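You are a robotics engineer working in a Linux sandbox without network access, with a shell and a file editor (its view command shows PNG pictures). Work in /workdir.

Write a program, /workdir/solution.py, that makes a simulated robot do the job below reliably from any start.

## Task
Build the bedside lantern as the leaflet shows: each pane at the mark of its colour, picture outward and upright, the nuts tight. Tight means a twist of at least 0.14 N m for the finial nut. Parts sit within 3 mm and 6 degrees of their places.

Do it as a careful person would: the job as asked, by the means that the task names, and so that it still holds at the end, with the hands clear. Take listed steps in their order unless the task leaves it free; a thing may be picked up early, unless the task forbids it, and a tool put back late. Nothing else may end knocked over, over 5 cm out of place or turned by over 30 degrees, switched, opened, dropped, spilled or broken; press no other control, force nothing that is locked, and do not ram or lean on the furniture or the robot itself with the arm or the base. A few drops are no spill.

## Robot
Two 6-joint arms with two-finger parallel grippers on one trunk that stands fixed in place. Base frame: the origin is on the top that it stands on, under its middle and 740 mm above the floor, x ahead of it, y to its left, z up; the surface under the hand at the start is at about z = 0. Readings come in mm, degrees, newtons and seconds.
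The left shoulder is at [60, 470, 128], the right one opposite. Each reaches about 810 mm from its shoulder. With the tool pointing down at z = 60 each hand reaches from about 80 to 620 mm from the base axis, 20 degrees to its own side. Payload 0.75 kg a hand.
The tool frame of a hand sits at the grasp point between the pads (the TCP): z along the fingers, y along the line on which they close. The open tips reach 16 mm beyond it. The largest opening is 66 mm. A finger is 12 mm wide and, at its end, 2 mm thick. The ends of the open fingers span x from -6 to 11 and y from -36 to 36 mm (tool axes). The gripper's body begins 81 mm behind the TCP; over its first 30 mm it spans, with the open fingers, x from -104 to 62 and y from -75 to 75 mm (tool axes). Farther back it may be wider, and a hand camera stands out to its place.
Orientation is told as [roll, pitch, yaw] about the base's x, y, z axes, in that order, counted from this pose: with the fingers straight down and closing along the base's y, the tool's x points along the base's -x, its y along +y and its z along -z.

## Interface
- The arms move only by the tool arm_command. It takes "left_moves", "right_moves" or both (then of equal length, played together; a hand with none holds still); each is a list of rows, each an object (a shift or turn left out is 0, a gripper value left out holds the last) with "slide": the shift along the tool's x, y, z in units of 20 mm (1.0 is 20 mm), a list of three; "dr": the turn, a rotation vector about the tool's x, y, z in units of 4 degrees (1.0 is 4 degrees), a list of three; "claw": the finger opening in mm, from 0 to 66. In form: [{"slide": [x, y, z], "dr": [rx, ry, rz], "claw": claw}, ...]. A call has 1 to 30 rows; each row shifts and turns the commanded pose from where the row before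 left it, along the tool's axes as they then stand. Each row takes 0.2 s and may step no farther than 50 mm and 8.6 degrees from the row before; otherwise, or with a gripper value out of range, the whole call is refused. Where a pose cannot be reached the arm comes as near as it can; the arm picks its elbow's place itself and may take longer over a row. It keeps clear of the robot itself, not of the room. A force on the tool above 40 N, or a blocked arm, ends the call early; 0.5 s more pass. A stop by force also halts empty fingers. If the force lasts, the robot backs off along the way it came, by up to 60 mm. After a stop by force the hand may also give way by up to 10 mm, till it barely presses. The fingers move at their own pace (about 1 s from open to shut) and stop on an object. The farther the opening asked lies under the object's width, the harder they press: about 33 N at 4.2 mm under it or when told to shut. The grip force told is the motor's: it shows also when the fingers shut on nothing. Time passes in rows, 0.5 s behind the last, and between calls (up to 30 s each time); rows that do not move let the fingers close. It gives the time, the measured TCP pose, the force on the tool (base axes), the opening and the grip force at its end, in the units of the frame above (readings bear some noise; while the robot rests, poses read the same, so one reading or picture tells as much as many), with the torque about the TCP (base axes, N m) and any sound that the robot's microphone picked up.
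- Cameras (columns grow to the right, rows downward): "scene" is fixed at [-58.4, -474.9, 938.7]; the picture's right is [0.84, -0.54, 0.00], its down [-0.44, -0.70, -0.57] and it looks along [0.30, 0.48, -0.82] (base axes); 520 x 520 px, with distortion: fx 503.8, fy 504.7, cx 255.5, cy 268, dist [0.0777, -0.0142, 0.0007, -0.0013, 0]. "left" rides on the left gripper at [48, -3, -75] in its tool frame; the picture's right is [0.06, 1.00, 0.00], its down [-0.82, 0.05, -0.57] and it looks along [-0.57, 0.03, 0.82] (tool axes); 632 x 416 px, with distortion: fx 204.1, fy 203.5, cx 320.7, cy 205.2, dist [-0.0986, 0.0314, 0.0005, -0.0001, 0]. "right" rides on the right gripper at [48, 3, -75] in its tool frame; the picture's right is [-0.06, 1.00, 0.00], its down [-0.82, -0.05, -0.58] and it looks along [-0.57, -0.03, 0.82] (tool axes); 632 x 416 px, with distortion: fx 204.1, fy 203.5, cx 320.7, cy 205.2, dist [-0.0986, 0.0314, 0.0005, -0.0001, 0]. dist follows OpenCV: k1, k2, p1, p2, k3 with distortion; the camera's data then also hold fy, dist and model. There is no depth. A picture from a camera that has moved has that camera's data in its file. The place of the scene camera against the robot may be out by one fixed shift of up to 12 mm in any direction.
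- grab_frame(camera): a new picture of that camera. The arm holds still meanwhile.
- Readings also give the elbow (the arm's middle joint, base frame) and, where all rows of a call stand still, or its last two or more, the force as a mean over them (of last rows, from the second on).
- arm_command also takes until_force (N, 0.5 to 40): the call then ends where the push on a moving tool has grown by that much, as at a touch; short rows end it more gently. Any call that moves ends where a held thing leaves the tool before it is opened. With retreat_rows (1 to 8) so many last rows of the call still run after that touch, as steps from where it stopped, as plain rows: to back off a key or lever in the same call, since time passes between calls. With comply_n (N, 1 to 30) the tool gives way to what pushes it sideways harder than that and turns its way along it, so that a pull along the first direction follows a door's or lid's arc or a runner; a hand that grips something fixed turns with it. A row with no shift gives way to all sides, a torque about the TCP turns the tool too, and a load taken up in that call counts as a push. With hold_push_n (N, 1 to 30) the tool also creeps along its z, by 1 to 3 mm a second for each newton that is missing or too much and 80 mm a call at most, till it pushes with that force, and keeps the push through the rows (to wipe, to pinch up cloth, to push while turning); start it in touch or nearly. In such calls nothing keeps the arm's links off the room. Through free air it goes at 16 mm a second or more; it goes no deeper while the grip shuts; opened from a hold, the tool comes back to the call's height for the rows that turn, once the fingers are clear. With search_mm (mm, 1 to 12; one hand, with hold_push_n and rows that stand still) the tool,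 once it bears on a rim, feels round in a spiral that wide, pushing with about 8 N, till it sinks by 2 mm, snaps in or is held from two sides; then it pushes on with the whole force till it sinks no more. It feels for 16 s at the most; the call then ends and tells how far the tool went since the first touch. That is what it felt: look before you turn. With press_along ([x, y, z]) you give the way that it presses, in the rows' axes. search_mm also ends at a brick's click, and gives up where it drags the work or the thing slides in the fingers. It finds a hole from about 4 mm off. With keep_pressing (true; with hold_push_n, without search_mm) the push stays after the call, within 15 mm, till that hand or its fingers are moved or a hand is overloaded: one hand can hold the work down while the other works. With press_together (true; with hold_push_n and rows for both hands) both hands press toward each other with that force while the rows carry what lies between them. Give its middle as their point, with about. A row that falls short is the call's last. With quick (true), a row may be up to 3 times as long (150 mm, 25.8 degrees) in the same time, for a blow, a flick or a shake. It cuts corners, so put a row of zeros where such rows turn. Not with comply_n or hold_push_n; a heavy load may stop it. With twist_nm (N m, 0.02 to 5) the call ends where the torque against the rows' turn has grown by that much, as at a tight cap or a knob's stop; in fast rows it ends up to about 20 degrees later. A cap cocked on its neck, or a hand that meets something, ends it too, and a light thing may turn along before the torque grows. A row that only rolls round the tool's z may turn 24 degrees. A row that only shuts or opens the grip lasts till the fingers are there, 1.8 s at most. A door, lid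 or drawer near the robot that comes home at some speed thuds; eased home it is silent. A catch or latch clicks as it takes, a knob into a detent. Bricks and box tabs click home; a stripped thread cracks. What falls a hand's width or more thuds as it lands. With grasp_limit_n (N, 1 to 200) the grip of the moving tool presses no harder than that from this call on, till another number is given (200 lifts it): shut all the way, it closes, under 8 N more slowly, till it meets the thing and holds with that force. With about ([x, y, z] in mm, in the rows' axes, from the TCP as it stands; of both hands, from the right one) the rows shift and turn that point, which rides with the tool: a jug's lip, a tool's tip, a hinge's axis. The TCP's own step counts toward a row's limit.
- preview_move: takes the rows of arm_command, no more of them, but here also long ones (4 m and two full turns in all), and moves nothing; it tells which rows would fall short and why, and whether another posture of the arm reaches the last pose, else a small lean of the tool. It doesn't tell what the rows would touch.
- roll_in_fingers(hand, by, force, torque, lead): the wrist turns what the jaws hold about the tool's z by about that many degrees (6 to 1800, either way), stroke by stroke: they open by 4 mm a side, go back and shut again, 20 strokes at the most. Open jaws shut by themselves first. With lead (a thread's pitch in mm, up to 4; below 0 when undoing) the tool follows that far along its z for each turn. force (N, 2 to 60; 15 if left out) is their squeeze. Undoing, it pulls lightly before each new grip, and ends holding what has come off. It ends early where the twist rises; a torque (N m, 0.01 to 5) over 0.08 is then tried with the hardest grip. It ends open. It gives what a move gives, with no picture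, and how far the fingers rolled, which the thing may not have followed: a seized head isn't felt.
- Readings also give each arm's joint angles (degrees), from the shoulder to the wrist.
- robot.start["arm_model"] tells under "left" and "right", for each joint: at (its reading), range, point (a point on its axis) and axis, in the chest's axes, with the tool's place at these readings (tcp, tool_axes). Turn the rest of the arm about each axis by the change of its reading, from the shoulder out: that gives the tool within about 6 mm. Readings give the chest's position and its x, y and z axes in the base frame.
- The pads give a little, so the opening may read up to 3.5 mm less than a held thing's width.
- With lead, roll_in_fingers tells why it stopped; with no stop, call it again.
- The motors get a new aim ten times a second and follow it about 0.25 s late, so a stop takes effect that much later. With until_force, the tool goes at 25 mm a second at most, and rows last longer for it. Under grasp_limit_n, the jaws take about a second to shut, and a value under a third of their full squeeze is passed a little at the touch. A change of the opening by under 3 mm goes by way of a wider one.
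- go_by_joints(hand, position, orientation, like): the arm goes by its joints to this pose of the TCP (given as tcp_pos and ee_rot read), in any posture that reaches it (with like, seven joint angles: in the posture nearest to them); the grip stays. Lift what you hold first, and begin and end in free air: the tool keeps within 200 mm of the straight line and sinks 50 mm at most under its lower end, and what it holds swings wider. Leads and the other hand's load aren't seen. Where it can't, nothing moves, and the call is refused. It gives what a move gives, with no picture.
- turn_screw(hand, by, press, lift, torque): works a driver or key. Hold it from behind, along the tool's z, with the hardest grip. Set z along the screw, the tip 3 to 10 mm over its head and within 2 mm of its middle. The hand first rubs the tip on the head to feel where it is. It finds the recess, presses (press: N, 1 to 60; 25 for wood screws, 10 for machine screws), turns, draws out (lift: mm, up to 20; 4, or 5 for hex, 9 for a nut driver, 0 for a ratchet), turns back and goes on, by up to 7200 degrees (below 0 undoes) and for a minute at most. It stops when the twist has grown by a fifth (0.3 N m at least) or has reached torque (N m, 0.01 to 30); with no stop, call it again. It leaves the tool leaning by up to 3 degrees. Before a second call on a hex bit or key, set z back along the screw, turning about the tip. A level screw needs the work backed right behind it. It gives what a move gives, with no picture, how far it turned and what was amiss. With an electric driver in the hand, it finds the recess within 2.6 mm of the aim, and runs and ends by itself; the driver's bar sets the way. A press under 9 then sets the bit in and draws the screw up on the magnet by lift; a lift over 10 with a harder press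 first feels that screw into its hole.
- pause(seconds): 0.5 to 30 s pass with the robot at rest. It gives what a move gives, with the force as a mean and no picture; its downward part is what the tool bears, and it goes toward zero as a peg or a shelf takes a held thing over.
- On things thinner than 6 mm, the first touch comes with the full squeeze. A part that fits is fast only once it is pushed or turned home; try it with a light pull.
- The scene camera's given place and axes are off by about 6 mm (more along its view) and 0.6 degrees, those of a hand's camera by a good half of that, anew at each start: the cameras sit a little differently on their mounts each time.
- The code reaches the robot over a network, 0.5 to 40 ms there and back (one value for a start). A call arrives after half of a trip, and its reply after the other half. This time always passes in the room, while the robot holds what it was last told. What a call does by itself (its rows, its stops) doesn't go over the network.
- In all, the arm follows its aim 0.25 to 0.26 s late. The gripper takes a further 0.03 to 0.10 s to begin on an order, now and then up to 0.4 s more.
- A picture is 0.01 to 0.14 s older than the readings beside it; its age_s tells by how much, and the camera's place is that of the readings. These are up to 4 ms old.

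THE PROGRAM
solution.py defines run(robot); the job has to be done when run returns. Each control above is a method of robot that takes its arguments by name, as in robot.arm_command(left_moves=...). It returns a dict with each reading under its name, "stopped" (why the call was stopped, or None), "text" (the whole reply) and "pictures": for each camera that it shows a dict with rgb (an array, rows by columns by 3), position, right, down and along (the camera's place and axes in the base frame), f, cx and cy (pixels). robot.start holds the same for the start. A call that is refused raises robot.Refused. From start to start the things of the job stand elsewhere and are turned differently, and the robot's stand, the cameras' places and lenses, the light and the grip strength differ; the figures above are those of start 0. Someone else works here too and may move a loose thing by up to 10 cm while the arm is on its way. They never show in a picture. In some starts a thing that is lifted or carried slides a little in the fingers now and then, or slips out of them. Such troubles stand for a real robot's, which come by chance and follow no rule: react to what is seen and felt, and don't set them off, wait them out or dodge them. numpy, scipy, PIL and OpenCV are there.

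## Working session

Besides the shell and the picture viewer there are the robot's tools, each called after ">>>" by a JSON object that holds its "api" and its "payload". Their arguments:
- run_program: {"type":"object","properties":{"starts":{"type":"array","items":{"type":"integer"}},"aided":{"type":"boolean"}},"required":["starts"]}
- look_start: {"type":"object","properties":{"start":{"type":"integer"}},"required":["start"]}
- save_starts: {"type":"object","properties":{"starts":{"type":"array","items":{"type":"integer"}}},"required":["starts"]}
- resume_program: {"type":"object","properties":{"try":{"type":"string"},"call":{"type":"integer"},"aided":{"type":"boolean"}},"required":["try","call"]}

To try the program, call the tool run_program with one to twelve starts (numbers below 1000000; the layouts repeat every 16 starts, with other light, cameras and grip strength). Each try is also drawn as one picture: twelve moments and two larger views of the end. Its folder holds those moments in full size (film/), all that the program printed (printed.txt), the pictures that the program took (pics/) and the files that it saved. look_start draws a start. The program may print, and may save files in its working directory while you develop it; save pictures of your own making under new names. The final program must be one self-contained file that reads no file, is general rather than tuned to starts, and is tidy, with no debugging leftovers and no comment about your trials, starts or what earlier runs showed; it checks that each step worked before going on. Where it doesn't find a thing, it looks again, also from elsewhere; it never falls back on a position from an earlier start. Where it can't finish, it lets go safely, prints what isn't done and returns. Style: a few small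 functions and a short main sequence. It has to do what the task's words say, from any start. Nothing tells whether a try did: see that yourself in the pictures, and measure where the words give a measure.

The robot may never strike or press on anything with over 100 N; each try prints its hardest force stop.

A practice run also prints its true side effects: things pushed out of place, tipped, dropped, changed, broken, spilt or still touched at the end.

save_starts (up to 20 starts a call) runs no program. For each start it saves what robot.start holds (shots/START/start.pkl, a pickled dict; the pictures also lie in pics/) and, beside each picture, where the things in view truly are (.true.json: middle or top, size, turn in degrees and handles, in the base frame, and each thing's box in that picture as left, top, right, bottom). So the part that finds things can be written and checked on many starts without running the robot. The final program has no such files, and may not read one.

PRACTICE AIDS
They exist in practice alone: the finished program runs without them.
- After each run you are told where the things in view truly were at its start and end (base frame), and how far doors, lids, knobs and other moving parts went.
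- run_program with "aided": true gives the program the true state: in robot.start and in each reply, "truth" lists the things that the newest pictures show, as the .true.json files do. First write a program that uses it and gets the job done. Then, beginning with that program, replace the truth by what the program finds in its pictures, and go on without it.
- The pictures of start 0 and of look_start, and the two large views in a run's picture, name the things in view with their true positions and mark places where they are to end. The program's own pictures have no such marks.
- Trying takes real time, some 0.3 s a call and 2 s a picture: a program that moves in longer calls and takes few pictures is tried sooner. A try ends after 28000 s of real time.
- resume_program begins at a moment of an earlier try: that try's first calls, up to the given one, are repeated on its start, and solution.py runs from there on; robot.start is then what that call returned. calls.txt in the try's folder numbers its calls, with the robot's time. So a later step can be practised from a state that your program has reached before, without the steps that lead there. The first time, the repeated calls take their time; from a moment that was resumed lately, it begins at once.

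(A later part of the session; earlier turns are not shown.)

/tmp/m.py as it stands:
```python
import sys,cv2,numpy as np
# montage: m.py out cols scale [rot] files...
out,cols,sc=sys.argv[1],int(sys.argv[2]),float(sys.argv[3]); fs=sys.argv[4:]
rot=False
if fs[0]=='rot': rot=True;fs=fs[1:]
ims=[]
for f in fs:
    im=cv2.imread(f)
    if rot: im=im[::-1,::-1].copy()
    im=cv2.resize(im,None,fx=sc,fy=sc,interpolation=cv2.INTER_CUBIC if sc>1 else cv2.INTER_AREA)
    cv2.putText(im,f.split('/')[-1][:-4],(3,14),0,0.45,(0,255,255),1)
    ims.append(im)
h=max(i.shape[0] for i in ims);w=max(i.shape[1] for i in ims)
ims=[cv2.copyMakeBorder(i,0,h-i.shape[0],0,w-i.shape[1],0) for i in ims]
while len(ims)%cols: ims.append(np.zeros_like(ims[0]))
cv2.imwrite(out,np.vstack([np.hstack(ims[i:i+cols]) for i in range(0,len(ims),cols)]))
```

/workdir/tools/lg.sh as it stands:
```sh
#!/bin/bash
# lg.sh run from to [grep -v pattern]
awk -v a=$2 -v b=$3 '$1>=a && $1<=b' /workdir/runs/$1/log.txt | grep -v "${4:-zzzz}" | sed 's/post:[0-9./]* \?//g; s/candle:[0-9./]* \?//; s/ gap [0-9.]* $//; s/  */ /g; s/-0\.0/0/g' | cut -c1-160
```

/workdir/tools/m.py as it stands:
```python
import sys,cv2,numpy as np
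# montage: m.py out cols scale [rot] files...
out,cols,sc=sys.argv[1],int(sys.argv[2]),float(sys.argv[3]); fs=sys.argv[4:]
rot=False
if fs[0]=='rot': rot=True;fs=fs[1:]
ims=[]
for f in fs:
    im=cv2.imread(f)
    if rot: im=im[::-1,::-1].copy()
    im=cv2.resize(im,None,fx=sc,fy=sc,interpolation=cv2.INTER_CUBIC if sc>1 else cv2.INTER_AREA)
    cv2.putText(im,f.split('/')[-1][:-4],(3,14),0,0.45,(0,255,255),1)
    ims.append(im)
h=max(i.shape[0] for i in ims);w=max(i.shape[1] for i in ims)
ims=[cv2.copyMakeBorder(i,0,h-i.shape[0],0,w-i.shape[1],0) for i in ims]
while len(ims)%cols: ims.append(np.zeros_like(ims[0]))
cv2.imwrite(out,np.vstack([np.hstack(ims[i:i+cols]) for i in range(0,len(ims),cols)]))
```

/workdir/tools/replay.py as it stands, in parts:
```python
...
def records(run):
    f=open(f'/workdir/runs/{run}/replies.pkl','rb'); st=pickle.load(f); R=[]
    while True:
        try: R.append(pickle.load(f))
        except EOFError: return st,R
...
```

>>> {"api": "run_program", "payload": {"starts": [96,97,100,102,103,104,105,106,107,108,109,110], "aided": true}}

```text
start 96: the program ran to its end; ended at 750 s after 770 calls; force stops 0; side effects: none; picture: runs/041_start96/film.png
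truly, at the start (base frame, mm): lantern base middle [273.0, 27.0, 86.0], turned -102.0 degrees; battery candle middle [123.0, -88.0, 29.0], turned -31.0 degrees; corner post middle [225.0, 190.0, 69.0], turned -90.0 degrees; corner post middle [225.0, 256.0, 69.0], turned -90.0 degrees; corner post middle [225.0, 322.0, 69.0], turned -90.0 degrees; corner post middle [225.0, 388.0, 69.0], turned -90.0 degrees; lantern pane middle [443.0, 355.0, 67.0], turned -90.0 degrees; lantern pane middle [325.0, 220.0, 67.0], turned -90.0 degrees; lantern pane middle [323.0, 355.0, 67.0], turned -90.0 degrees; lantern pane middle [443.0, 220.0, 67.0], turned -90.0 degrees; top frame middle [410.0, -155.0, 25.0], turned -90.0 degrees; lantern roof middle [315.0, -412.0, 22.0], turned -30.0 degrees; finial nut middle [210.0, -181.0, 21.0], turned 118.0 degrees; finial nut middle [241.0, -264.0, 21.0], turned 110.0 degrees; finial nut middle [388.0, -286.0, 21.0], turned -164.0 degrees; finial nut middle [456.0, -323.0, 21.0], turned 27.0 degrees
truly, at the end (base frame, mm): lantern base middle [274.0, 28.0, 86.0], turned -102.0 degrees; battery candle middle [274.0, 28.0, 56.0], turned -44.0 degrees; corner post middle [316.0, -37.0, 87.0], turned 166.0 degrees; corner post middle [209.0, -14.0, 87.0], turned 170.0 degrees; corner post middle [339.0, 70.0, 87.0], turned -101.0 degrees; corner post middle [231.0, 94.0, 87.0], turned -102.0 degrees; lantern pane middle [442.0, 355.0, 66.0], turned -90.0 degrees; lantern pane middle [267.0, 221.0, 23.0], turned -90.0 degrees; lantern pane middle [322.0, 355.0, 66.0], turned -90.0 degrees; lantern pane middle [442.0, 220.0, 66.0], turned -90.0 degrees; top frame middle [410.0, -155.0, 25.0], turned -90.0 degrees; lantern roof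 middle [315.0, -412.0, 22.0], turned -30.0 degrees; finial nut middle [210.0, -181.0, 21.0], turned 118.0 degrees; finial nut middle [241.0, -264.0, 21.0], turned 110.0 degrees; finial nut middle [388.0, -286.0, 21.0], turned -164.0 degrees; finial nut middle [456.0, -323.0, 21.0], turned 27.0 degrees
Trying again: the yellow pane does not go in.
Stopped: the yellow pane is not to be found. Not done: panes, top frame, nuts, roof.

start 97: the program ran to its end; ended at 2825 s after 2809 calls; force stops 0; side effects: none; picture: runs/041_start97/film.png
truly, at the start (base frame, mm): lantern base middle [325.0, 200.0, 86.0], turned -90.0 degrees; battery candle middle [315.0, -246.0, 29.0], turned 33.0 degrees; corner post middle [225.0, 340.0, 69.0], turned -90.0 degrees; corner post middle [225.0, 406.0, 69.0], turned -90.0 degrees; corner post middle [225.0, 472.0, 69.0], turned -90.0 degrees; corner post middle [225.0, 538.0, 69.0], turned -90.0 degrees; lantern pane middle [443.0, 505.0, 67.0], turned -90.0 degrees; lantern pane middle [323.0, 370.0, 67.0], turned -90.0 degrees; lantern pane middle [323.0, 505.0, 67.0], turned -90.0 degrees; lantern pane middle [443.0, 370.0, 67.0], turned -90.0 degrees; top frame middle [410.0, -5.0, 25.0], turned -90.0 degrees; lantern roof middle [103.0, 168.0, 22.0], turned -52.0 degrees; finial nut middle [301.0, 30.0, 21.0], turned 74.0 degrees; finial nut middle [353.0, -135.0, 21.0], turned 90.0 degrees; finial nut middle [408.0, -117.0, 21.0], turned 10.0 degrees; finial nut middle [542.0, -50.0, 8.0], turned -76.0 degrees
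truly, at the end (base frame, mm): lantern base middle [266.0, 121.0, 86.0], turned -139.0 degrees; battery candle middle [267.0, 121.0, 56.0], turned -16.0 degrees; corner post middle [261.0, 43.0, 87.0], turned -139.0 degrees; corner post middle [188.0, 126.0, 87.0], turned 131.0 degrees; corner post middle [344.0, 116.0, 87.0], turned -137.0 degrees; corner post middle [271.0, 199.0, 87.0], turned 131.0 degrees; lantern pane middle [231.0, 163.0, 89.0], turned -138.0 degrees; lantern pane middle [225.0, 85.0, 89.0], turned -49.0 degrees; lantern pane middle [303.0, 79.0, 89.0], turned 41.0 degrees; lantern pane middle [308.0, 158.0, 89.0], turned 131.0 degrees; top frame middle [265.0, 121.0, 151.0], turned 131.0 degrees; lantern roof middle [94.0, 167.0, 22.0], turned -56.0 degrees; finial nut middle [261.0, 43.0, 167.0], turned -142.0 degrees; finial nut middle [189.0, 126.0, 167.0], turned -65.0 degrees; finial nut middle [344.0, 116.0, 167.0], turned -126.0 degrees; finial nut middle [542.0, -50.0, 8.0], turned -76.0 degrees
Trying again: a nut turns without getting tight.
Trying again: a nut turns without getting tight.
Trying again: a nut turns without getting tight.
Trying again: a nut turns without getting tight.
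Trying again: the nut is not between the fingers.
Trying again: a nut turns without getting tight.
Trying again: a nut turns without getting tight.
Trying again: the nut is not between the fingers.
Trying again: the nut is not between the fingers.
Stopped: the nut could not be mounted. Not done: nuts, roof.

start 100: the program ran to its end; ended at 1952 s after 1881 calls; force stops 0; side effects: none; picture: runs/041_start100/film.png
truly, at the start (base frame, mm): lantern base middle [325.0, 0.0, 86.0], turned -90.0 degrees; battery candle middle [133.0, 72.0, 19.0], turned -96.0 degrees; corner post middle [225.0, 140.0, 69.0], turned -90.0 degrees; corner post middle [225.0, 206.0, 69.0], turned -90.0 degrees; corner post middle [225.0, 272.0, 69.0], turned -90.0 degrees; corner post middle [225.0, 338.0, 69.0], turned -90.0 degrees; lantern pane middle [443.0, 305.0, 67.0], turned -90.0 degrees; lantern pane middle [323.0, 170.0, 67.0], turned -90.0 degrees; lantern pane middle [323.0, 305.0, 67.0], turned -90.0 degrees; lantern pane middle [443.0, 170.0, 67.0], turned -90.0 degrees; top frame middle [410.0, -205.0, 25.0], turned -90.0 degrees; lantern roof middle [147.0, -217.0, 27.0], turned -177.0 degrees; finial nut middle [203.0, -369.0, 21.0], turned -92.0 degrees; finial nut middle [325.0, -311.0, 21.0], turned -91.0 degrees; finial nut middle [391.0, -382.0, 21.0], turned -77.0 degrees; finial nut middle [499.0, -416.0, 8.0], turned -44.0 degrees
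truly, at the end (base frame, mm): lantern base middle [253.0, -11.0, 86.0], turned -93.0 degrees; corner post middle [305.0, -69.0, 87.0], turned -4.0 degrees; corner post middle [195.0, -64.0, 87.0], turned 177.0 degrees; corner post middle [311.0, 40.0, 87.0], turned 177.0 degrees; corner post middle [201.0, 46.0, 87.0], turned -94.0 degrees; lantern pane middle [198.0, -9.0, 89.0], turned -93.0 degrees; lantern pane middle [250.0, -66.0, 89.0], turned -3.0 degrees; lantern pane middle [308.0, -15.0, 89.0], turned 87.0 degrees; lantern pane middle [256.0, 43.0, 89.0], turned 177.0 degrees; top frame middle [253.0, -12.0, 151.0], turned 177.0 degrees; lantern roof middle [254.0, -12.0, 170.0], turned 87.0 degrees; finial nut middle [305.0, -69.0, 167.0], turned 77.0 degrees; finial nut middle [310.0, 41.0, 168.0], turned -149.0 degrees; finial nut middle [195.0, -63.0, 167.0], turned 142.0 degrees; finial nut middle [201.0, 46.0, 167.0], turned 64.0 degrees; orange t-shirt middle [410.0, 523.0, 22.0], its own corners (two of the hem, then the upper outer ends) [[387.0, 573.0, 3.0], [416.0, 519.0, 2.0], [348.0, 491.0, 1.0], [525.0, 567.0, 2.0]], the middle of its top edge [445.0, 478.0, 2.0], 22% lying open
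The lantern is built.

start 102: the program ran to its end; ended at 2037 s after 2022 calls; force stops 0; side effects: none; picture: runs/041_start102/film.png
truly, at the start (base frame, mm): lantern base middle [264.0, 8.0, 86.0], turned 165.0 degrees; battery candle middle [454.0, 53.0, 38.0], turned -115.0 degrees; corner post middle [225.0, 140.0, 69.0], turned -90.0 degrees; corner post middle [225.0, 206.0, 69.0], turned -90.0 degrees; corner post middle [225.0, 272.0, 69.0], turned -90.0 degrees; corner post middle [225.0, 338.0, 69.0], turned -90.0 degrees; lantern pane middle [443.0, 305.0, 67.0], turned -90.0 degrees; lantern pane middle [325.0, 170.0, 67.0], turned -90.0 degrees; lantern pane middle [323.0, 305.0, 67.0], turned -90.0 degrees; lantern pane middle [443.0, 170.0, 67.0], turned -90.0 degrees; top frame middle [410.0, -205.0, 25.0], turned -90.0 degrees; lantern roof middle [214.0, -297.0, 31.0], turned 95.0 degrees; finial nut middle [327.0, -368.0, 21.0], turned -174.0 degrees; finial nut middle [399.0, -341.0, 21.0], turned 96.0 degrees; finial nut middle [469.0, -378.0, 21.0], turned -145.0 degrees; finial nut middle [537.0, -277.0, 12.0], turned -114.0 degrees
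truly, at the end (base frame, mm): lantern base middle [279.0, 15.0, 86.0], turned 167.0 degrees; corner post middle [321.0, -52.0, 87.0], turned -103.0 degrees; corner post middle [214.0, -27.0, 87.0], turned 167.0 degrees; corner post middle [238.0, 80.0, 87.0], turned -105.0 degrees; lantern pane middle [226.0, 26.0, 89.0], turned -102.0 degrees; lantern pane middle [267.0, -39.0, 89.0], turned -13.0 degrees; top frame middle [280.0, 15.0, 151.0], turned 167.0 degrees; lantern roof middle [280.0, 15.0, 170.0], turned 167.0 degrees; finial nut middle [321.0, -51.0, 167.0], turned 16.0 degrees; finial nut middle [345.0, 56.0, 167.0], turned 170.0 degrees; finial nut middle [214.0, -27.0, 167.0], turned 62.0 degrees; finial nut middle [238.0, 80.0, 167.0], turned -149.0 degrees; orange t-shirt middle [410.0, 523.0, 22.0], its own corners (two of the hem, then the upper outer ends) [[387.0, 573.0, 3.0], [416.0, 519.0, 2.0], [348.0, 491.0, 1.0], [525.0, 567.0, 2.0]], the middle of its top edge [445.0, 478.0, 2.0], 22% lying open; teal shorts middle [164.0, 705.0, 18.0], its own corners (two of the hem, then the upper outer ends) [[108.0, 714.0, 1.0], [205.0, 721.0, 1.0], [278.0, 713.0, 2.0], [208.0, 679.0, 1.0]], the middle of its top edge [282.0, 652.0, 6.0], 41% lying open
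Trying again: the right arm was stopped on its way.
The lantern is built.

start 103: the program ran to its end; ended at 1050 s after 944 calls; force stops 0; side effects: none; picture: runs/041_start103/film.png
truly, at the start (base frame, mm): lantern base middle [244.0, -11.0, 86.0], turned -78.0 degrees; battery candle middle [305.0, -451.0, 29.0], turned -153.0 degrees; corner post middle [125.0, 140.0, 69.0], turned -90.0 degrees; corner post middle [125.0, 206.0, 69.0], turned -90.0 degrees; corner post middle [125.0, 272.0, 69.0], turned -90.0 degrees; corner post middle [125.0, 338.0, 69.0], turned -90.0 degrees; lantern pane middle [343.0, 305.0, 67.0], turned -90.0 degrees; lantern pane middle [225.0, 170.0, 67.0], turned -90.0 degrees; lantern pane middle [223.0, 305.0, 67.0], turned -90.0 degrees; lantern pane middle [343.0, 170.0, 67.0], turned -90.0 degrees; top frame middle [310.0, -205.0, 25.0], turned -90.0 degrees; lantern roof middle [18.0, -128.0, 22.0], turned -159.0 degrees; finial nut middle [149.0, -351.0, 21.0], turned 11.0 degrees; finial nut middle [254.0, -372.0, 21.0], turned -67.0 degrees; finial nut middle [311.0, -335.0, 21.0], turned 90.0 degrees; finial nut middle [506.0, -262.0, 12.0], turned 16.0 degrees
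truly, at the end (base frame, mm): lantern base middle [226.0, 5.0, 86.0], turned -78.0 degrees; battery candle middle [225.0, 5.0, 56.0], turned -143.0 degrees; corner post middle [292.0, -38.0, 87.0], turned -168.0 degrees; corner post middle [184.0, -61.0, 87.0], turned -168.0 degrees; corner post middle [268.0, 70.0, 87.0], turned -165.0 degrees; corner post middle [160.0, 46.0, 87.0], turned -169.0 degrees; lantern pane middle [172.0, -8.0, 89.0], turned -77.0 degrees; lantern pane middle [238.0, -49.0, 89.0], turned 12.0 degrees; lantern pane middle [280.0, 16.0, 89.0], turned 102.0 degrees; lantern pane middle [214.0, 57.0, 89.0], turned -168.0 degrees; top frame middle [226.0, 4.0, 151.0], turned -168.0 degrees; lantern roof middle [18.0, -128.0, 22.0], turned -159.0 degrees; finial nut middle [150.0, -351.0, 21.0], turned 11.0 degrees; finial nut middle [254.0, -372.0, 21.0], turned -67.0 degrees; finial nut middle [311.0, -335.0, 21.0], turned 90.0 degrees; finial nut middle [506.0, -262.0, 12.0], turned 16.0 degrees
Trying again: the nut is not between the fingers.
Trying again: the nut is not between the fingers.
Trying again: the nut is not between the fingers.
Trying again: the nut is not between the fingers.
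Stopped: row 2 steps farther than a row can; nothing moved. Not done: nuts, roof.

start 104: the program ran to its end; ended at 1796 s after 1737 calls; force stops 0; side effects: none; picture: runs/041_start104/film.png
truly, at the start (base frame, mm): lantern base middle [352.0, 33.0, 86.0], turned 101.0 degrees; battery candle middle [204.0, -30.0, 38.0], turned 102.0 degrees; corner post middle [225.0, 190.0, 69.0], turned -90.0 degrees; corner post middle [225.0, 256.0, 69.0], turned -90.0 degrees; corner post middle [225.0, 322.0, 69.0], turned -90.0 degrees; corner post middle [225.0, 388.0, 69.0], turned -90.0 degrees; lantern pane middle [443.0, 355.0, 67.0], turned -90.0 degrees; lantern pane middle [325.0, 220.0, 67.0], turned -90.0 degrees; lantern pane middle [323.0, 355.0, 67.0], turned -90.0 degrees; lantern pane middle [443.0, 220.0, 67.0], turned -90.0 degrees; top frame middle [410.0, -155.0, 25.0], turned -90.0 degrees; lantern roof middle [221.0, -413.0, 22.0], turned -89.0 degrees; finial nut middle [241.0, -288.0, 21.0], turned -135.0 degrees; finial nut middle [314.0, -293.0, 21.0], turned 140.0 degrees; finial nut middle [413.0, -316.0, 21.0], turned 48.0 degrees; finial nut middle [491.0, -327.0, 21.0], turned 33.0 degrees
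truly, at the end (base frame, mm): lantern base middle [247.0, 4.0, 86.0], turned 100.0 degrees; corner post middle [312.0, -40.0, 87.0], turned -170.0 degrees; corner post middle [203.0, -60.0, 87.0], turned -170.0 degrees; corner post middle [183.0, 49.0, 87.0], turned 100.0 degrees; lantern pane middle [194.0, -6.0, 89.0], turned -79.0 degrees; lantern pane middle [257.0, -49.0, 89.0], turned 10.0 degrees; top frame middle [247.0, 5.0, 151.0], turned -170.0 degrees; lantern roof middle [247.0, 6.0, 170.0], turned -170.0 degrees; finial nut middle [311.0, -40.0, 167.0], turned 72.0 degrees; finial nut middle [291.0, 68.0, 167.0], turned 177.0 degrees; finial nut middle [183.0, 49.0, 167.0], turned -70.0 degrees; finial nut middle [203.0, -60.0, 167.0], turned -109.0 degrees; orange t-shirt middle [410.0, 573.0, 22.0], its own corners (two of the hem, then the upper outer ends) [[387.0, 623.0, 3.0], [416.0, 569.0, 2.0], [348.0, 541.0, 1.0], [525.0, 617.0, 2.0]], the middle of its top edge [445.0, 528.0, 2.0], 22% lying open
The lantern is built.

start 105: the program ran to its end; ended at 1850 s after 1865 calls; force stops 0; side effects: none; picture: runs/041_start105/film.png
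truly, at the start (base frame, mm): lantern base middle [325.0, 0.0, 86.0], turned -90.0 degrees; battery candle middle [291.0, -123.0, 38.0], turned -58.0 degrees; corner post middle [225.0, 140.0, 69.0], turned -90.0 degrees; corner post middle [225.0, 206.0, 69.0], turned -90.0 degrees; corner post middle [225.0, 272.0, 69.0], turned -90.0 degrees; corner post middle [225.0, 338.0, 69.0], turned -90.0 degrees; lantern pane middle [443.0, 305.0, 67.0], turned -90.0 degrees; lantern pane middle [323.0, 170.0, 67.0], turned -90.0 degrees; lantern pane middle [323.0, 305.0, 67.0], turned -90.0 degrees; lantern pane middle [443.0, 170.0, 67.0], turned -90.0 degrees; top frame middle [410.0, -205.0, 25.0], turned -90.0 degrees; lantern roof middle [416.0, -466.0, 22.0], turned -2.0 degrees; finial nut middle [230.0, -331.0, 21.0], turned -36.0 degrees; finial nut middle [396.0, -319.0, 21.0], turned -4.0 degrees; finial nut middle [464.0, -335.0, 21.0], turned -175.0 degrees; finial nut middle [526.0, -388.0, 12.0], turned -100.0 degrees
truly, at the end (base frame, mm): lantern base middle [250.0, 15.0, 86.0], turned -81.0 degrees; corner post middle [313.0, -31.0, 87.0], turned 9.0 degrees; corner post middle [205.0, -48.0, 87.0], turned -171.0 degrees; corner post middle [187.0, 60.0, 87.0], turned -82.0 degrees; lantern pane middle [196.0, 6.0, 89.0], turned -80.0 degrees; lantern pane middle [259.0, -39.0, 89.0], turned 9.0 degrees; top frame middle [250.0, 15.0, 151.0], turned -171.0 degrees; lantern roof middle [250.0, 15.0, 170.0], turned 99.0 degrees; finial nut middle [313.0, -31.0, 167.0], turned 126.0 degrees; finial nut middle [296.0, 78.0, 167.0], turned 18.0 degrees; finial nut middle [204.0, -48.0, 167.0], turned 33.0 degrees; finial nut middle [187.0, 60.0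, 167.0], turned 100.0 degrees; orange t-shirt middle [410.0, 524.0, 22.0], its own corners (two of the hem, then the upper outer ends) [[386.0, 574.0, 3.0], [416.0, 519.0, 2.0], [348.0, 491.0, 1.0], [525.0, 567.0, 2.0]], the middle of its top edge [445.0, 478.0, 2.0], 22% lying open; teal shorts middle [163.0, 705.0, 18.0], its own corners (two of the hem, then the upper outer ends) [[108.0, 714.0, 1.0], [204.0, 721.0, 1.0], [278.0, 713.0, 2.0], [208.0, 679.0, 1.0]], the middle of its top edge [282.0, 652.0, 6.0], 41% lying open
The lantern is built.

start 106: the program ran to its end; ended at 815 s after 796 calls; force stops 0; side effects: lantern maple is still touched; picture: runs/041_start106/film.png
truly, at the start (base frame, mm): lantern base middle [381.0, -13.0, 86.0], turned 72.0 degrees; battery candle middle [154.0, -48.0, 33.0], turned 116.0 degrees; corner post middle [225.0, 140.0, 69.0], turned -90.0 degrees; corner post middle [225.0, 206.0, 69.0], turned -90.0 degrees; corner post middle [225.0, 272.0, 69.0], turned -90.0 degrees; corner post middle [225.0, 338.0, 69.0], turned -90.0 degrees; lantern pane middle [443.0, 305.0, 67.0], turned -90.0 degrees; lantern pane middle [325.0, 170.0, 67.0], turned -90.0 degrees; lantern pane middle [323.0, 305.0, 67.0], turned -90.0 degrees; lantern pane middle [443.0, 170.0, 67.0], turned -90.0 degrees; top frame middle [410.0, -205.0, 25.0], turned -90.0 degrees; lantern roof middle [205.0, -317.0, 31.0], turned 150.0 degrees; finial nut middle [335.0, -331.0, 21.0], turned 67.0 degrees; finial nut middle [379.0, -380.0, 21.0], turned -180.0 degrees; finial nut middle [482.0, -336.0, 21.0], turned 45.0 degrees; finial nut middle [498.0, -384.0, 21.0], turned -85.0 degrees
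truly, at the end (base frame, mm): lantern base middle [259.0, 4.0, 86.0], turned 73.0 degrees; battery candle middle [258.0, 4.0, 56.0], turned 85.0 degrees; corner post middle [295.0, -64.0, 87.0], turned -108.0 degrees; corner post middle [190.0, -32.0, 87.0], turned 164.0 degrees; corner post middle [327.0, 41.0, 87.0], turned -108.0 degrees; corner post middle [223.0, 73.0, 87.0], turned 164.0 degrees; lantern pane middle [-230.0, 2.0, 7.0], turned 125.0 degrees; lantern pane middle [325.0, 170.0, 67.0], turned -90.0 degrees; lantern pane middle [321.0, 305.0, 66.0], turned -90.0 degrees; lantern pane middle [244.0, -48.0, 89.0], turned -17.0 degrees; top frame middle [410.0, -205.0, 25.0], turned -90.0 degrees; lantern roof middle [205.0, -317.0, 31.0], turned 150.0 degrees; finial nut middle [335.0, -331.0, 21.0], turned 67.0 degrees; finial nut middle [379.0, -380.0, 21.0], turned -180.0 degrees; finial nut middle [482.0, -336.0, 21.0], turned 45.0 degrees; finial nut middle [498.0, -384.0, 21.0], turned -85.0 degrees
Trying again: the red pane does not go in.
Stopped: row 20 steps farther than a row can; nothing moved. Not done: panes, top frame, nuts, roof.

start 107: the program ran to its end; ended at 2396 s after 2359 calls; force stops 0; side effects: none; picture: runs/041_start107/film.png
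truly, at the start (base frame, mm): lantern base middle [325.0, 0.0, 86.0], turned -90.0 degrees; battery candle middle [464.0, 73.0, 38.0], turned 148.0 degrees; corner post middle [225.0, 140.0, 69.0], turned -90.0 degrees; corner post middle [225.0, 206.0, 69.0], turned -90.0 degrees; corner post middle [225.0, 272.0, 69.0], turned -90.0 degrees; corner post middle [225.0, 338.0, 69.0], turned -90.0 degrees; lantern pane middle [443.0, 305.0, 67.0], turned -90.0 degrees; lantern pane middle [323.0, 170.0, 67.0], turned -90.0 degrees; lantern pane middle [323.0, 305.0, 67.0], turned -90.0 degrees; lantern pane middle [443.0, 170.0, 67.0], turned -90.0 degrees; top frame middle [410.0, -205.0, 25.0], turned -90.0 degrees; lantern roof middle [115.0, -74.0, 22.0], turned -7.0 degrees; finial nut middle [250.0, -321.0, 21.0], turned -82.0 degrees; finial nut middle [323.0, -374.0, 21.0], turned 23.0 degrees; finial nut middle [364.0, -346.0, 21.0], turned 179.0 degrees; finial nut middle [450.0, -364.0, 21.0], turned -139.0 degrees
truly, at the end (base frame, mm): lantern base middle [245.0, 34.0, 86.0], turned -95.0 degrees; corner post middle [296.0, -26.0, 87.0], turned -4.0 degrees; corner post middle [186.0, -17.0, 87.0], turned 176.0 degrees; corner post middle [195.0, 93.0, 87.0], turned -96.0 degrees; lantern pane middle [190.0, 38.0, 89.0], turned -94.0 degrees; lantern pane middle [241.0, -22.0, 89.0], turned -4.0 degrees; top frame middle [245.0, 34.0, 151.0], turned 175.0 degrees; lantern roof middle [244.0, 34.0, 170.0], turned -5.0 degrees; finial nut middle [296.0, -26.0, 167.0], turned 30.0 degrees; finial nut middle [186.0, -17.0, 167.0], turned -129.0 degrees; finial nut middle [305.0, 84.0, 167.0], turned 52.0 degrees; finial nut middle [195.0, 93.0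, 167.0], turned 15.0 degrees; orange t-shirt middle [410.0, 524.0, 22.0], its own corners (two of the hem, then the upper outer ends) [[386.0, 574.0, 3.0], [416.0, 519.0, 2.0], [348.0, 491.0, 1.0], [525.0, 567.0, 2.0]], the middle of its top edge [445.0, 478.0, 2.0], 22% lying open; teal shorts middle [163.0, 705.0, 18.0], its own corners (two of the hem, then the upper outer ends) [[108.0, 714.0, 1.0], [204.0, 721.0, 1.0], [278.0, 713.0, 2.0], [208.0, 679.0, 1.0]], the middle of its top edge [282.0, 652.0, 6.0], 41% lying open
Trying again: a nut turns without getting tight.
Trying again: a nut turns without getting tight.
Trying again: a nut turns without getting tight.
The lantern is built.

start 108: the program ran to its end; ended at 154 s after 80 calls; force stops 0; side effects: none; picture: runs/041_start108/film.png
truly, at the start (base frame, mm): lantern base middle [225.0, 0.0, 86.0], turned -90.0 degrees; battery candle middle [28.0, 65.0, 19.0], turned 92.0 degrees; corner post middle [125.0, 140.0, 69.0], turned -90.0 degrees; corner post middle [125.0, 206.0, 69.0], turned -90.0 degrees; corner post middle [125.0, 272.0, 69.0], turned -90.0 degrees; corner post middle [125.0, 338.0, 69.0], turned -90.0 degrees; lantern pane middle [343.0, 305.0, 67.0], turned -90.0 degrees; lantern pane middle [223.0, 170.0, 67.0], turned -90.0 degrees; lantern pane middle [223.0, 305.0, 67.0], turned -90.0 degrees; lantern pane middle [343.0, 170.0, 67.0], turned -90.0 degrees; top frame middle [310.0, -205.0, 25.0], turned -90.0 degrees; lantern roof middle [512.0, -374.0, 22.0], turned 154.0 degrees; finial nut middle [192.0, -375.0, 21.0], turned 10.0 degrees; finial nut middle [259.0, -314.0, 21.0], turned -45.0 degrees; finial nut middle [353.0, -340.0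, 21.0], turned 169.0 degrees; finial nut middle [437.0, -286.0, 12.0], turned -140.0 degrees
truly, at the end (base frame, mm): lantern base middle [225.0, 0.0, 86.0], turned -90.0 degrees; battery candle middle [32.0, 58.0, 19.0], turned 73.0 degrees; corner post middle [125.0, 140.0, 69.0], turned -90.0 degrees; corner post middle [125.0, 206.0, 69.0], turned -90.0 degrees; corner post middle [125.0, 272.0, 69.0], turned -90.0 degrees; corner post middle [125.0, 338.0, 69.0], turned -90.0 degrees; lantern pane middle [343.0, 305.0, 67.0], turned -90.0 degrees; lantern pane middle [223.0, 170.0, 67.0], turned -90.0 degrees; lantern pane middle [223.0, 305.0, 67.0], turned -90.0 degrees; lantern pane middle [343.0, 170.0, 67.0], turned -90.0 degrees; top frame middle [310.0, -205.0, 25.0], turned -90.0 degrees; lantern roof middle [512.0, -374.0, 22.0], turned 154.0 degrees; finial nut middle [192.0, -375.0, 21.0], turned 10.0 degrees; finial nut middle [259.0, -314.0, 21.0], turned -45.0 degrees; finial nut middle [353.0, -340.0, 21.0], turned 169.0 degrees; finial nut middle [437.0, -286.0, 12.0], turned -140.0 degrees
Trying again: the candle is not between the fingers.
Stopped: row 8 steps farther than a row can; nothing moved. Not done: candle, posts, panes, top frame, nuts, roof.

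start 109: the program ran to its end; ended at 2174 s after 2188 calls; force stops 0; side effects: none; picture: runs/041_start109/film.png
truly, at the start (base frame, mm): lantern base middle [173.0, -7.0, 84.0], turned 69.0 degrees; battery candle middle [411.0, -52.0, 38.0], turned -98.0 degrees; corner post middle [225.0, 140.0, 69.0], turned -90.0 degrees; corner post middle [225.0, 206.0, 69.0], turned -90.0 degrees; corner post middle [225.0, 272.0, 69.0], turned -90.0 degrees; corner post middle [225.0, 338.0, 69.0], turned -90.0 degrees; lantern pane middle [443.0, 305.0, 67.0], turned -90.0 degrees; lantern pane middle [325.0, 170.0, 67.0], turned -90.0 degrees; lantern pane middle [323.0, 305.0, 67.0], turned -90.0 degrees; lantern pane middle [443.0, 170.0, 67.0], turned -90.0 degrees; top frame middle [410.0, -205.0, 25.0], turned -90.0 degrees; lantern roof middle [271.0, -422.0, 27.0], turned -94.0 degrees; finial nut middle [295.0, -288.0, 21.0], turned 106.0 degrees; finial nut middle [379.0, -365.0, 21.0], turned -84.0 degrees; finial nut middle [542.0, -278.0, 8.0], turned -36.0 degrees; finial nut middle [596.0, -282.0, 12.0], turned 84.0 degrees
truly, at the end (base frame, mm): lantern base middle [201.0, -8.0, 85.0], turned 90.0 degrees; corner post middle [256.0, -63.0, 87.0], turned -90.0 degrees; corner post middle [146.0, -63.0, 84.0], turned -180.0 degrees; corner post middle [256.0, 48.0, 87.0], turned -180.0 degrees; corner post middle [146.0, 47.0, 84.0], turned 180.0 degrees; lantern pane middle [201.0, 47.0, 87.0], turned -179.0 degrees; lantern pane middle [146.0, -8.0, 86.0], turned -90.0 degrees; lantern pane middle [201.0, -63.0, 87.0], turned 0.0 degrees; top frame middle [200.0, -8.0, 150.0], turned -180.0 degrees; lantern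 roof middle [200.0, -7.0, 169.0], turned 90.0 degrees; finial nut middle [254.0, -62.0, 167.0], turned -39.0 degrees; finial nut middle [144.0, -63.0, 164.0], turned 143.0 degrees; finial nut middle [254.0, 48.0, 167.0], turned -42.0 degrees; finial nut middle [144.0, 47.0, 164.0], turned 30.0 degrees; orange t-shirt middle [410.0, 523.0, 22.0], its own corners (two of the hem, then the upper outer ends) [[387.0, 573.0, 3.0], [416.0, 519.0, 2.0], [348.0, 491.0, 1.0], [525.0, 567.0, 2.0]], the middle of its top edge [445.0, 478.0, 2.0], 22% lying open
Trying again: the candle does not go in.
The lantern is built.

start 110: the program ran to its end; ended at 933 s after 1000 calls; force stops 0; side effects: none; picture: runs/041_start110/film.png
truly, at the start (base frame, mm): lantern base middle [202.0, 0.0, 86.0], turned 152.0 degrees; battery candle middle [483.0, 54.0, 38.0], turned -8.0 degrees; corner post middle [225.0, 140.0, 69.0], turned -90.0 degrees; corner post middle [225.0, 206.0, 69.0], turned -90.0 degrees; corner post middle [225.0, 272.0, 69.0], turned -90.0 degrees; corner post middle [225.0, 338.0, 69.0], turned -90.0 degrees; lantern pane middle [443.0, 305.0, 67.0], turned -90.0 degrees; lantern pane middle [325.0, 170.0, 67.0], turned -90.0 degrees; lantern pane middle [323.0, 305.0, 67.0], turned -90.0 degrees; lantern pane middle [443.0, 170.0, 67.0], turned -90.0 degrees; top frame middle [410.0, -205.0, 25.0], turned -90.0 degrees; lantern roof middle [182.0, -294.0, 31.0], turned 101.0 degrees; finial nut middle [273.0, -303.0, 21.0], turned -149.0 degrees; finial nut middle [375.0, -370.0, 21.0], turned 171.0 degrees; finial nut middle [424.0, -327.0, 21.0], turned 110.0 degrees; finial nut middle [460.0, -384.0, 21.0], turned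 -178.0 degrees
truly, at the end (base frame, mm): lantern base middle [254.0, -55.0, 86.0], turned 156.0 degrees; battery candle middle [255.0, -55.0, 56.0], turned -165.0 degrees; corner post middle [282.0, -127.0, 87.0], turned -114.0 degrees; corner post middle [182.0, -83.0, 87.0], turned -116.0 degrees; corner post middle [327.0, -27.0, 87.0], turned 66.0 degrees; corner post middle [226.0, 18.0, 87.0], turned -112.0 degrees; lantern pane middle [442.0, 305.0, 66.0], turned -90.0 degrees; lantern pane middle [329.0, 170.0, 66.0], turned -90.0 degrees; lantern pane middle [233.0, -105.0, 89.0], turned -24.0 degrees; lantern pane middle [385.0, 169.0, 23.0], turned -90.0 degrees; top frame middle [410.0, -205.0, 25.0], turned -90.0 degrees; lantern roof middle [182.0, -294.0, 31.0], turned 101.0 degrees; finial nut middle [273.0, -303.0, 21.0], turned -149.0 degrees; finial nut middle [375.0, -370.0, 21.0], turned 171.0 degrees; finial nut middle [460.0, -384.0, 21.0], turned -178.0 degrees; orange t-shirt middle [410.0, 523.0, 22.0], its own corners (two of the hem, then the upper outer ends) [[387.0, 573.0, 3.0], [416.0, 519.0, 2.0], [348.0, 491.0, 1.0], [525.0, 567.0, 2.0]], the middle of its top edge [445.0, 478.0, 2.0], 22% lying open
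Trying again: the blue pane does not go in.
Stopped: the blue pane is not to be found. Not done: panes, top frame, nuts, roof.
```

```bash
cd /workdir
for s in 96 106 110; do grep "NOTIN\|INSERTED.*pane\|PLAN.*pane" runs/041_start$s/log.txt | sed "s/^/$s: /; s/NOTIN //; s/depth [0-9.]* at//; s/true\[[-0-9]* [-0-9]* /z/; s/\]y[-0-9.]*/ /; s/-0\.0/0/g; s/ pane//; s/effort//; s/ d\[.*//" | cut -c1-84; done | paste - - | expand -t 86
```

```text
96: 362 PLAN yellow [328 220 9] left lean 20.0  [37, 84] to [263 -25 31] last 2.1 s   96: 402 yellow  [-2.5 -1.6 109.4] [-5.5 -3.6 0.5] z197 t6
96: 433 yellow  [7.0 -6.8 113.9] [5.2 -3.1 1.1] z199 t9                               96: 461 yellow  [11.3 -0.3 112.2] [9.7 -1.2 -0.3] z197 t13
96: 488 yellow  [8.0 -2.0 111.6] [9.8 -1.3 -0.3] z196 t12                             96: 512 yellow  [7.5 -1.8 110.6] [10.4 -4.6 -0.3] z197 t10
96: 537 yellow  [-3.8 7.9 120.3] [1.2 -4.0 0.2] z207 t2                               96: 564 yellow  [4.5 -0.4 12.2] [0.3 0.9 0] z78 t3
96: 595 yellow  [6.2 -2.3 12.0] [0.2 1.5 0.7] z78 t3                                  96: 632 yellow  [3.1 -3.0 10.2] [0.6 0.1 -0.3] z78 t2
96: 663 yellow  [5.5 -2.4 12.0] [0.2 1.2 -0.2] z78 t3                                 96: 684 yellow  [4.0 -0.4 10.6] [0.3 1.1 0.2] z78 t2
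96: 707 yellow  [-0.7 -2.3 10.7] [1.0 -0.8 0.4] z78 t2                                106: 444 PLAN blue [437 172 9] left lean -10.0  [0, 3] to [205 22 31] STOP 2.5 s
106: 504 INSERTED blue  [-2.0 2.3 -0.4] [0.4 0.7 -0.2] z88 t0                         106: 508 PLAN blue [205 22 31] right lean -10.0  [25, 21] to [241 -47 32] last 0.8 s
106: 565 INSERTED blue  [-1.0 -1.6 0] [-0.1 0.2 -0.2] z88 t0                          106: 569 PLAN red [442 308 9] left lean 20.0  [0, 84] to [310 -11 31] last 0.7 s
106: 606 red  [1.0 -2.0 141.6] [3.0 3.5 0.1] z229 t4                                  106: 633 red  [-0.8 0.8 162.4] [1.0 0.9 0] z251 t1
106: 659 red  [0.4 -1.2 161.3] [1.4 1.2 0.2] z249 t2                                  106: 682 red  [1.0 -1.8 161.2] [1.7 1.3 0.0] z249 t2
106: 707 red  [-0.6 -0.3 155.2] [1.9 1.7 0] z243 t2                                   106: 734 red  [1.1 0.2 161.0] [1.4 1.4 0.0] z249 t2
106: 791 red  [-571.4 -275.8 828.9] [-175.9 19.1 6.6] z772 t92                        110: 439 PLAN green [324 309 9] left lean -10.0  [0, 27] to [204 -30 32] STOP 2.3 s
110: 494 INSERTED green  [2.1 1.3 -1.2] [0.6 0.3 0.3] z88 t0                          110: 498 PLAN green [204 -30 33] right lean -10.0  [0, 3] to [232 -102 32] last 0.6 
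110: 558 INSERTED green  [-2.2 -1.5 -0.2] [-0.3 0.4 -0.3] z88 t0                      110: 562 PLAN blue [445 174 10] left lean 10.0  [0, 48] to [204 -30 32] STOP 1.3 s
110: 606 blue  [-5.7 -0.7 111.2] [3.7 -1.8 -0.2] z201 t5                              110: 639 blue  [9.4 6.8 108.4] [-11.0 -1.5 -0.7] z196 t10
110: 665 blue  [-5.0 -0.3 111.5] [3.2 -1.4 0.1] z202 t5                               110: 696 blue  [10.3 7.6 107.4] [-12.7 -1.5 -0.2] z195 t12
110: 719 blue  [1.7 -0.1 112.1] [-3.5 0.3 -0.5] z201 t3                               110: 749 blue  [0.9 1.6 114.4] [-1.4 -1.1 0.9] z203 t2
110: 784 blue  [6.1 -0.8 -0.5] [-0.5 1.4 0.1] z66 t2                                  110: 812 blue  [2.8 -1.2 12.4] [-0.6 0.6 0.6] z78 t2
110: 837 blue  [3.1 -2.3 12.3] [-0.6 0.5 0.3] z78 t1                                  110: 869 blue  [2.5 -1.3 12.0] [-0.6 0.9 0.1] z78 t2
110: 908 blue  [7.4 -1.7 -0.9] [-0.7 1.2 0.1] z66 t2                                  110: 937 blue  [2.4 -2.2 11.8] [-0.3 0.4 0.3] z78 t1
```

```bash
cd /workdir && tools/lg.sh 041_start106 585 633 "look" | cut -c1-120; awk '$1>=588 && $1<=600' runs/041_start106/joints.txt | sed 's/ d \[[^]]*\]//; s/ M .*//; s/-0\.00/0/g' | cut -c1-130
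```

```text
585 WATCH r t 581.3 gap 65.9 [433.6 -134.4 261.8] [-19.0 0.3 91.7 -119.0 120.2 -15.2] true[244 -48 89]y-17.0t0 d[-64 -42
585 INSERT red pane l aside [0.0 0.0 0.0]
587 track l 0.83 [-0.1 -0.3 0 0.0 0.0 0] tilt 0.3
587 track r 0.65 [0.5 0.1 0 0.0 -0.1 -0.1] tilt 0.3
589 CHECK_HOLD l t 576.8 gap 1.9 [309.9 -2.1 273.9] [2.5 -0.1 -0.1 -0.2 -0.5 -0.1] true[310 -8 237]y72.0t6 d[2 -1 -0]
592 STOPPED left stopped in row 8 (left hand): the arm was blocked; the commanded pose is now the measured one
594 track l 0.89 [0.3 -0.3 0 0 0 0.0] tilt 0.3
594 track r 0.73 [0.4 -0.2 -0.6 0 0.2 0.0] tilt 0.3
596 steer 2 moves, left [0.2 -0.4 32.7 2.0 2.7 -0.1]
597 along 119 at [-1.0 1.4 144.9] [2.2 3.0 0.1] F [-1 0 -1]
598 steer 1 moves, left [-0.3 0 31.2 2.3 2.9 -0.1]
599 along 114.5 at [0.5 -0.7 148.3] [2.3 2.9 0.0] F [4 -6 7]
600 along 126.3 at [0.5 -0.8 147.7] [2.3 2.9 0.0] F [4 -6 6]
601 WIGGLE F [-2 2 -2]
602 along 123.6 at [0.5 -1.5 141.2] [3.1 3.6 0.0] F [-0 -1 0]
604 track l 0.88 [0 0.1 0.1 0 -0.1 -0.1] tilt 0.2
604 track r 0.67 [0.2 0 0.0 0.0 0 0.0] tilt 0.2
606 CHECK_HOLD l t 597.0 gap 1.9 [315.5 -5.2 265.5] [2.7 -0.1 -0.6 -0.2 -0.3 -0.1] true[313 -12 229]y73.0t4 d[2 -1 -1]
606 NOTIN red pane depth 116 at [1.0 -2.0 141.6] [3.0 3.5 0.1] true[313 -12 229]y73.0t4 d[2 -1 -1]
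608 along 144.0 at [1.5 -1.6 136.0] [3.6 4.4 0.1] F [1 -1 -2]
609 along 144.0 at [3.5 -3.2 138.6] [3.7 4.5 0.2] F [1 -1 -4]
609 INSERT red pane l aside [-0.6 0.6 0.0]
611 track l 0.86 [-0.2 0.2 0.1 0 -0.1 0.0] tilt 0.2
611 track r 0.65 [0.2 -0.1 0.0 0.0 0 0.0] tilt 0.2
613 CHECK_HOLD l t 600.7 gap 1.9 [315.0 -4.3 262.7] [2.9 -0.1 -0.3 -0.2 -0.4 -0.1] true[312 -11 226]y73.0t6 d[2 -1 -1]
616 STOPPED left stopped in row 8 (left hand): the arm was blocked; the commanded pose is now the measured one
618 track l 0.90 [0.0 -0.4 0.0 0 0 0] tilt 0.2
618 track r 0.66 [0.1 0.3 0 0.1 0.0 0.1] tilt 0.3
619 steer 1 moves, left [0.2 -0.4 49.5 0.9 0.7 0.3]
620 along 119 at [-1.3 1.5 165.6] [0.8 0.6 0.2] F [4 -5 6]
625 steer 5 moves, left [1.6 -2.0 43.3 1.1 1.1 -0.2]
626 along 114.5 at [-2.0 3.0 158.2] [1.1 1.2 -0.1] F [3 -4 2]
627 along 136.2 at [-2.8 0.9 161.5] [1.3 0.6 0] F [3 -4 4]
628 WIGGLE F [-3 2 -3]
629 along 141.3 at [-0.9 1.7 162.8] [1.0 0.9 0] F [-2 4 -2]
631 track l 0.90 [0.1 -0.1 0.0 -0.1 0 0] tilt 0.2
631 track r 0.65 [0.0 0.2 0 0.0 0.0 0.1] tilt 0.2
633 CHECK_HOLD l t 618.6 gap 1.9 [313.6 -3.7 286.6] [2.9 -0.1 -0.1 -0.2 -0.6 -0.1] true[313 -13 251]y73.0t1 d[2 -1 0]
633 NOTIN red pane depth 116 at [-0.8 0.8 162.4] [1.0 0.9 0] true[313 -13 251]y73.0t1 d[2 -1 0]
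590 l 3 583.9 lead [0.38 -9.97 18.16 -0.70 -11.54 2.62] q [-56 51 9 -16 107 -136] p [316.2 -6.4 280.3] F [4 -7 7]
591 l 5 585.4 lead [0.50 -20.97 42.68 -0.26 -26.63 6.15] q [-56 52 9 -17 107 -136] p [316.3 -7.4 275.2] F [3 -6 6]
592 l 8 588.0 lead [0.00 0.00 0.00 0.00 0.00 0.00] q [-56 52 9 -17 107 -136] p [316.4 -7.4 275.1] F [2 -3 3]
595 l 1 589.1 lead [0.00 -0.51 0.70 -0.15 -0.08 -0.23] q [-56 52 9 -17 108 -138] p [314.7 -5.8 273.3] F [-1 1 -4]
596 l 1 589.9 lead [0 -0.23 0.13 -0.10 0.29 -0.46] q [-56 52 9 -17 108 -138] p [314.6 -5.6 273.2] F [-0 2 -3]
597 l 4 590.9 lead [0.00 -7.64 19.14 0.81 -11.39 3.44] q [-56 53 9 -17 108 -138] p [315.4 -7.2 269.4] F [-1 0 -1]
598 l 1 591.6 lead [0.03 -7.19 18.81 0.77 -10.96 3.32] q [-56 52 9 -17 108 -138] p [314.4 -5.6 271.7] F [1 -2 2]
599 l 5 592.3 lead [-0.03 -14.15 38.53 1.54 -23.48 7.10] q [-56 52 9 -17 108 -138] p [314.4 -4.8 272.8] F [4 -6 7]
600 l 5 593.0 lead [-0.06 -19.50 52.87 2.16 -32.10 9.74] q [-56 52 10 -17 107 -138] p [314.4 -4.7 272.2] F [4 -6 6]
```

```bash
cd /workdir && export OMP_NUM_THREADS=1 && awk '$1>=579 && $1<=592' runs/041_start106/joints.txt | sed 's/ d \[[^]]*\]//; s/ M \[[^]]*\]//; s/-0\.00/0/g' | cut -c1-330 | tail -8; python3 - <<'E'
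import sys; sys.path[:0]=['/workdir/tools']
import replay as RP
s,R=RP.records('041_start106')
for n in (583,584,590,592,600): print(n,R[n-1][0],R[n-1][2]['left_joint angles'],R[n-1][2]['left_elbow'],R[n-1][2]['right_joint angles'])
E
python3 tools/m.py /tmp/a.png 2 0.5 runs/041_start106/o0587r.jpg runs/041_start106/o0587l.jpg
```

```text
579 l 2 567.2 lead [0.01 -1.22 -0.13 0.09 -0.33 -0.10] q [-34 31 79 19 79 48] p [436.6 299.6 103.3] F [-6 4 -2] gap 1.9 24.7
580 l 5 568.7 lead [0.10 -2.31 -0.14 0.17 0.01 0.07] q [-34 29 75 19 84 50] p [438.4 296.9 132.1] F [0 0 -4] gap 1.9 24.0
581 l 3 569.8 lead [0.14 -2.15 -0.28 0.04 -0.01 0.10] q [-34 28 73 19 87 51] p [438.0 297.5 153.9] F [1 -1 -4] gap 1.9 24.0
584 l 26 576.8 lead [-0.17 -0.11 -1.84 -0.12 0.18 -0.28] q [-58 55 3 -13 113 -138] p [309.6 -2.0 273.8] F [-1 2 -1] gap 1.9 23.1
585 r 17 581.3 lead [0.27 0.40 -1.66 0.32 0.35 0.80] q [23 52 29 60 113 -90] p [433.6 -134.4 261.8] F [2 -0 3] gap 65.9 0.0
590 l 3 583.9 lead [0.38 -9.97 18.16 -0.70 -11.54 2.62] q [-56 51 9 -16 107 -136] p [316.2 -6.4 280.3] F [4 -7 7] gap 1.9 24.3
591 l 5 585.4 lead [0.50 -20.97 42.68 -0.26 -26.63 6.15] q [-56 52 9 -17 107 -136] p [316.3 -7.4 275.2] F [3 -6 6] gap 1.9 23.7
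592 l 8 588.0 lead [0.00 0.00 0.00 0.00 0.00 0.00] q [-56 52 9 -17 107 -136] p [316.4 -7.4 275.1] F [2 -3 3] gap 1.9 23.8 stopped in row 8 (left hand): the arm was blocked; the commanded pose is now the measured oneTraceback (most recent call last):
  File "<stdin>", line 4, in <module>
KeyError: 'left_joint angles'
```

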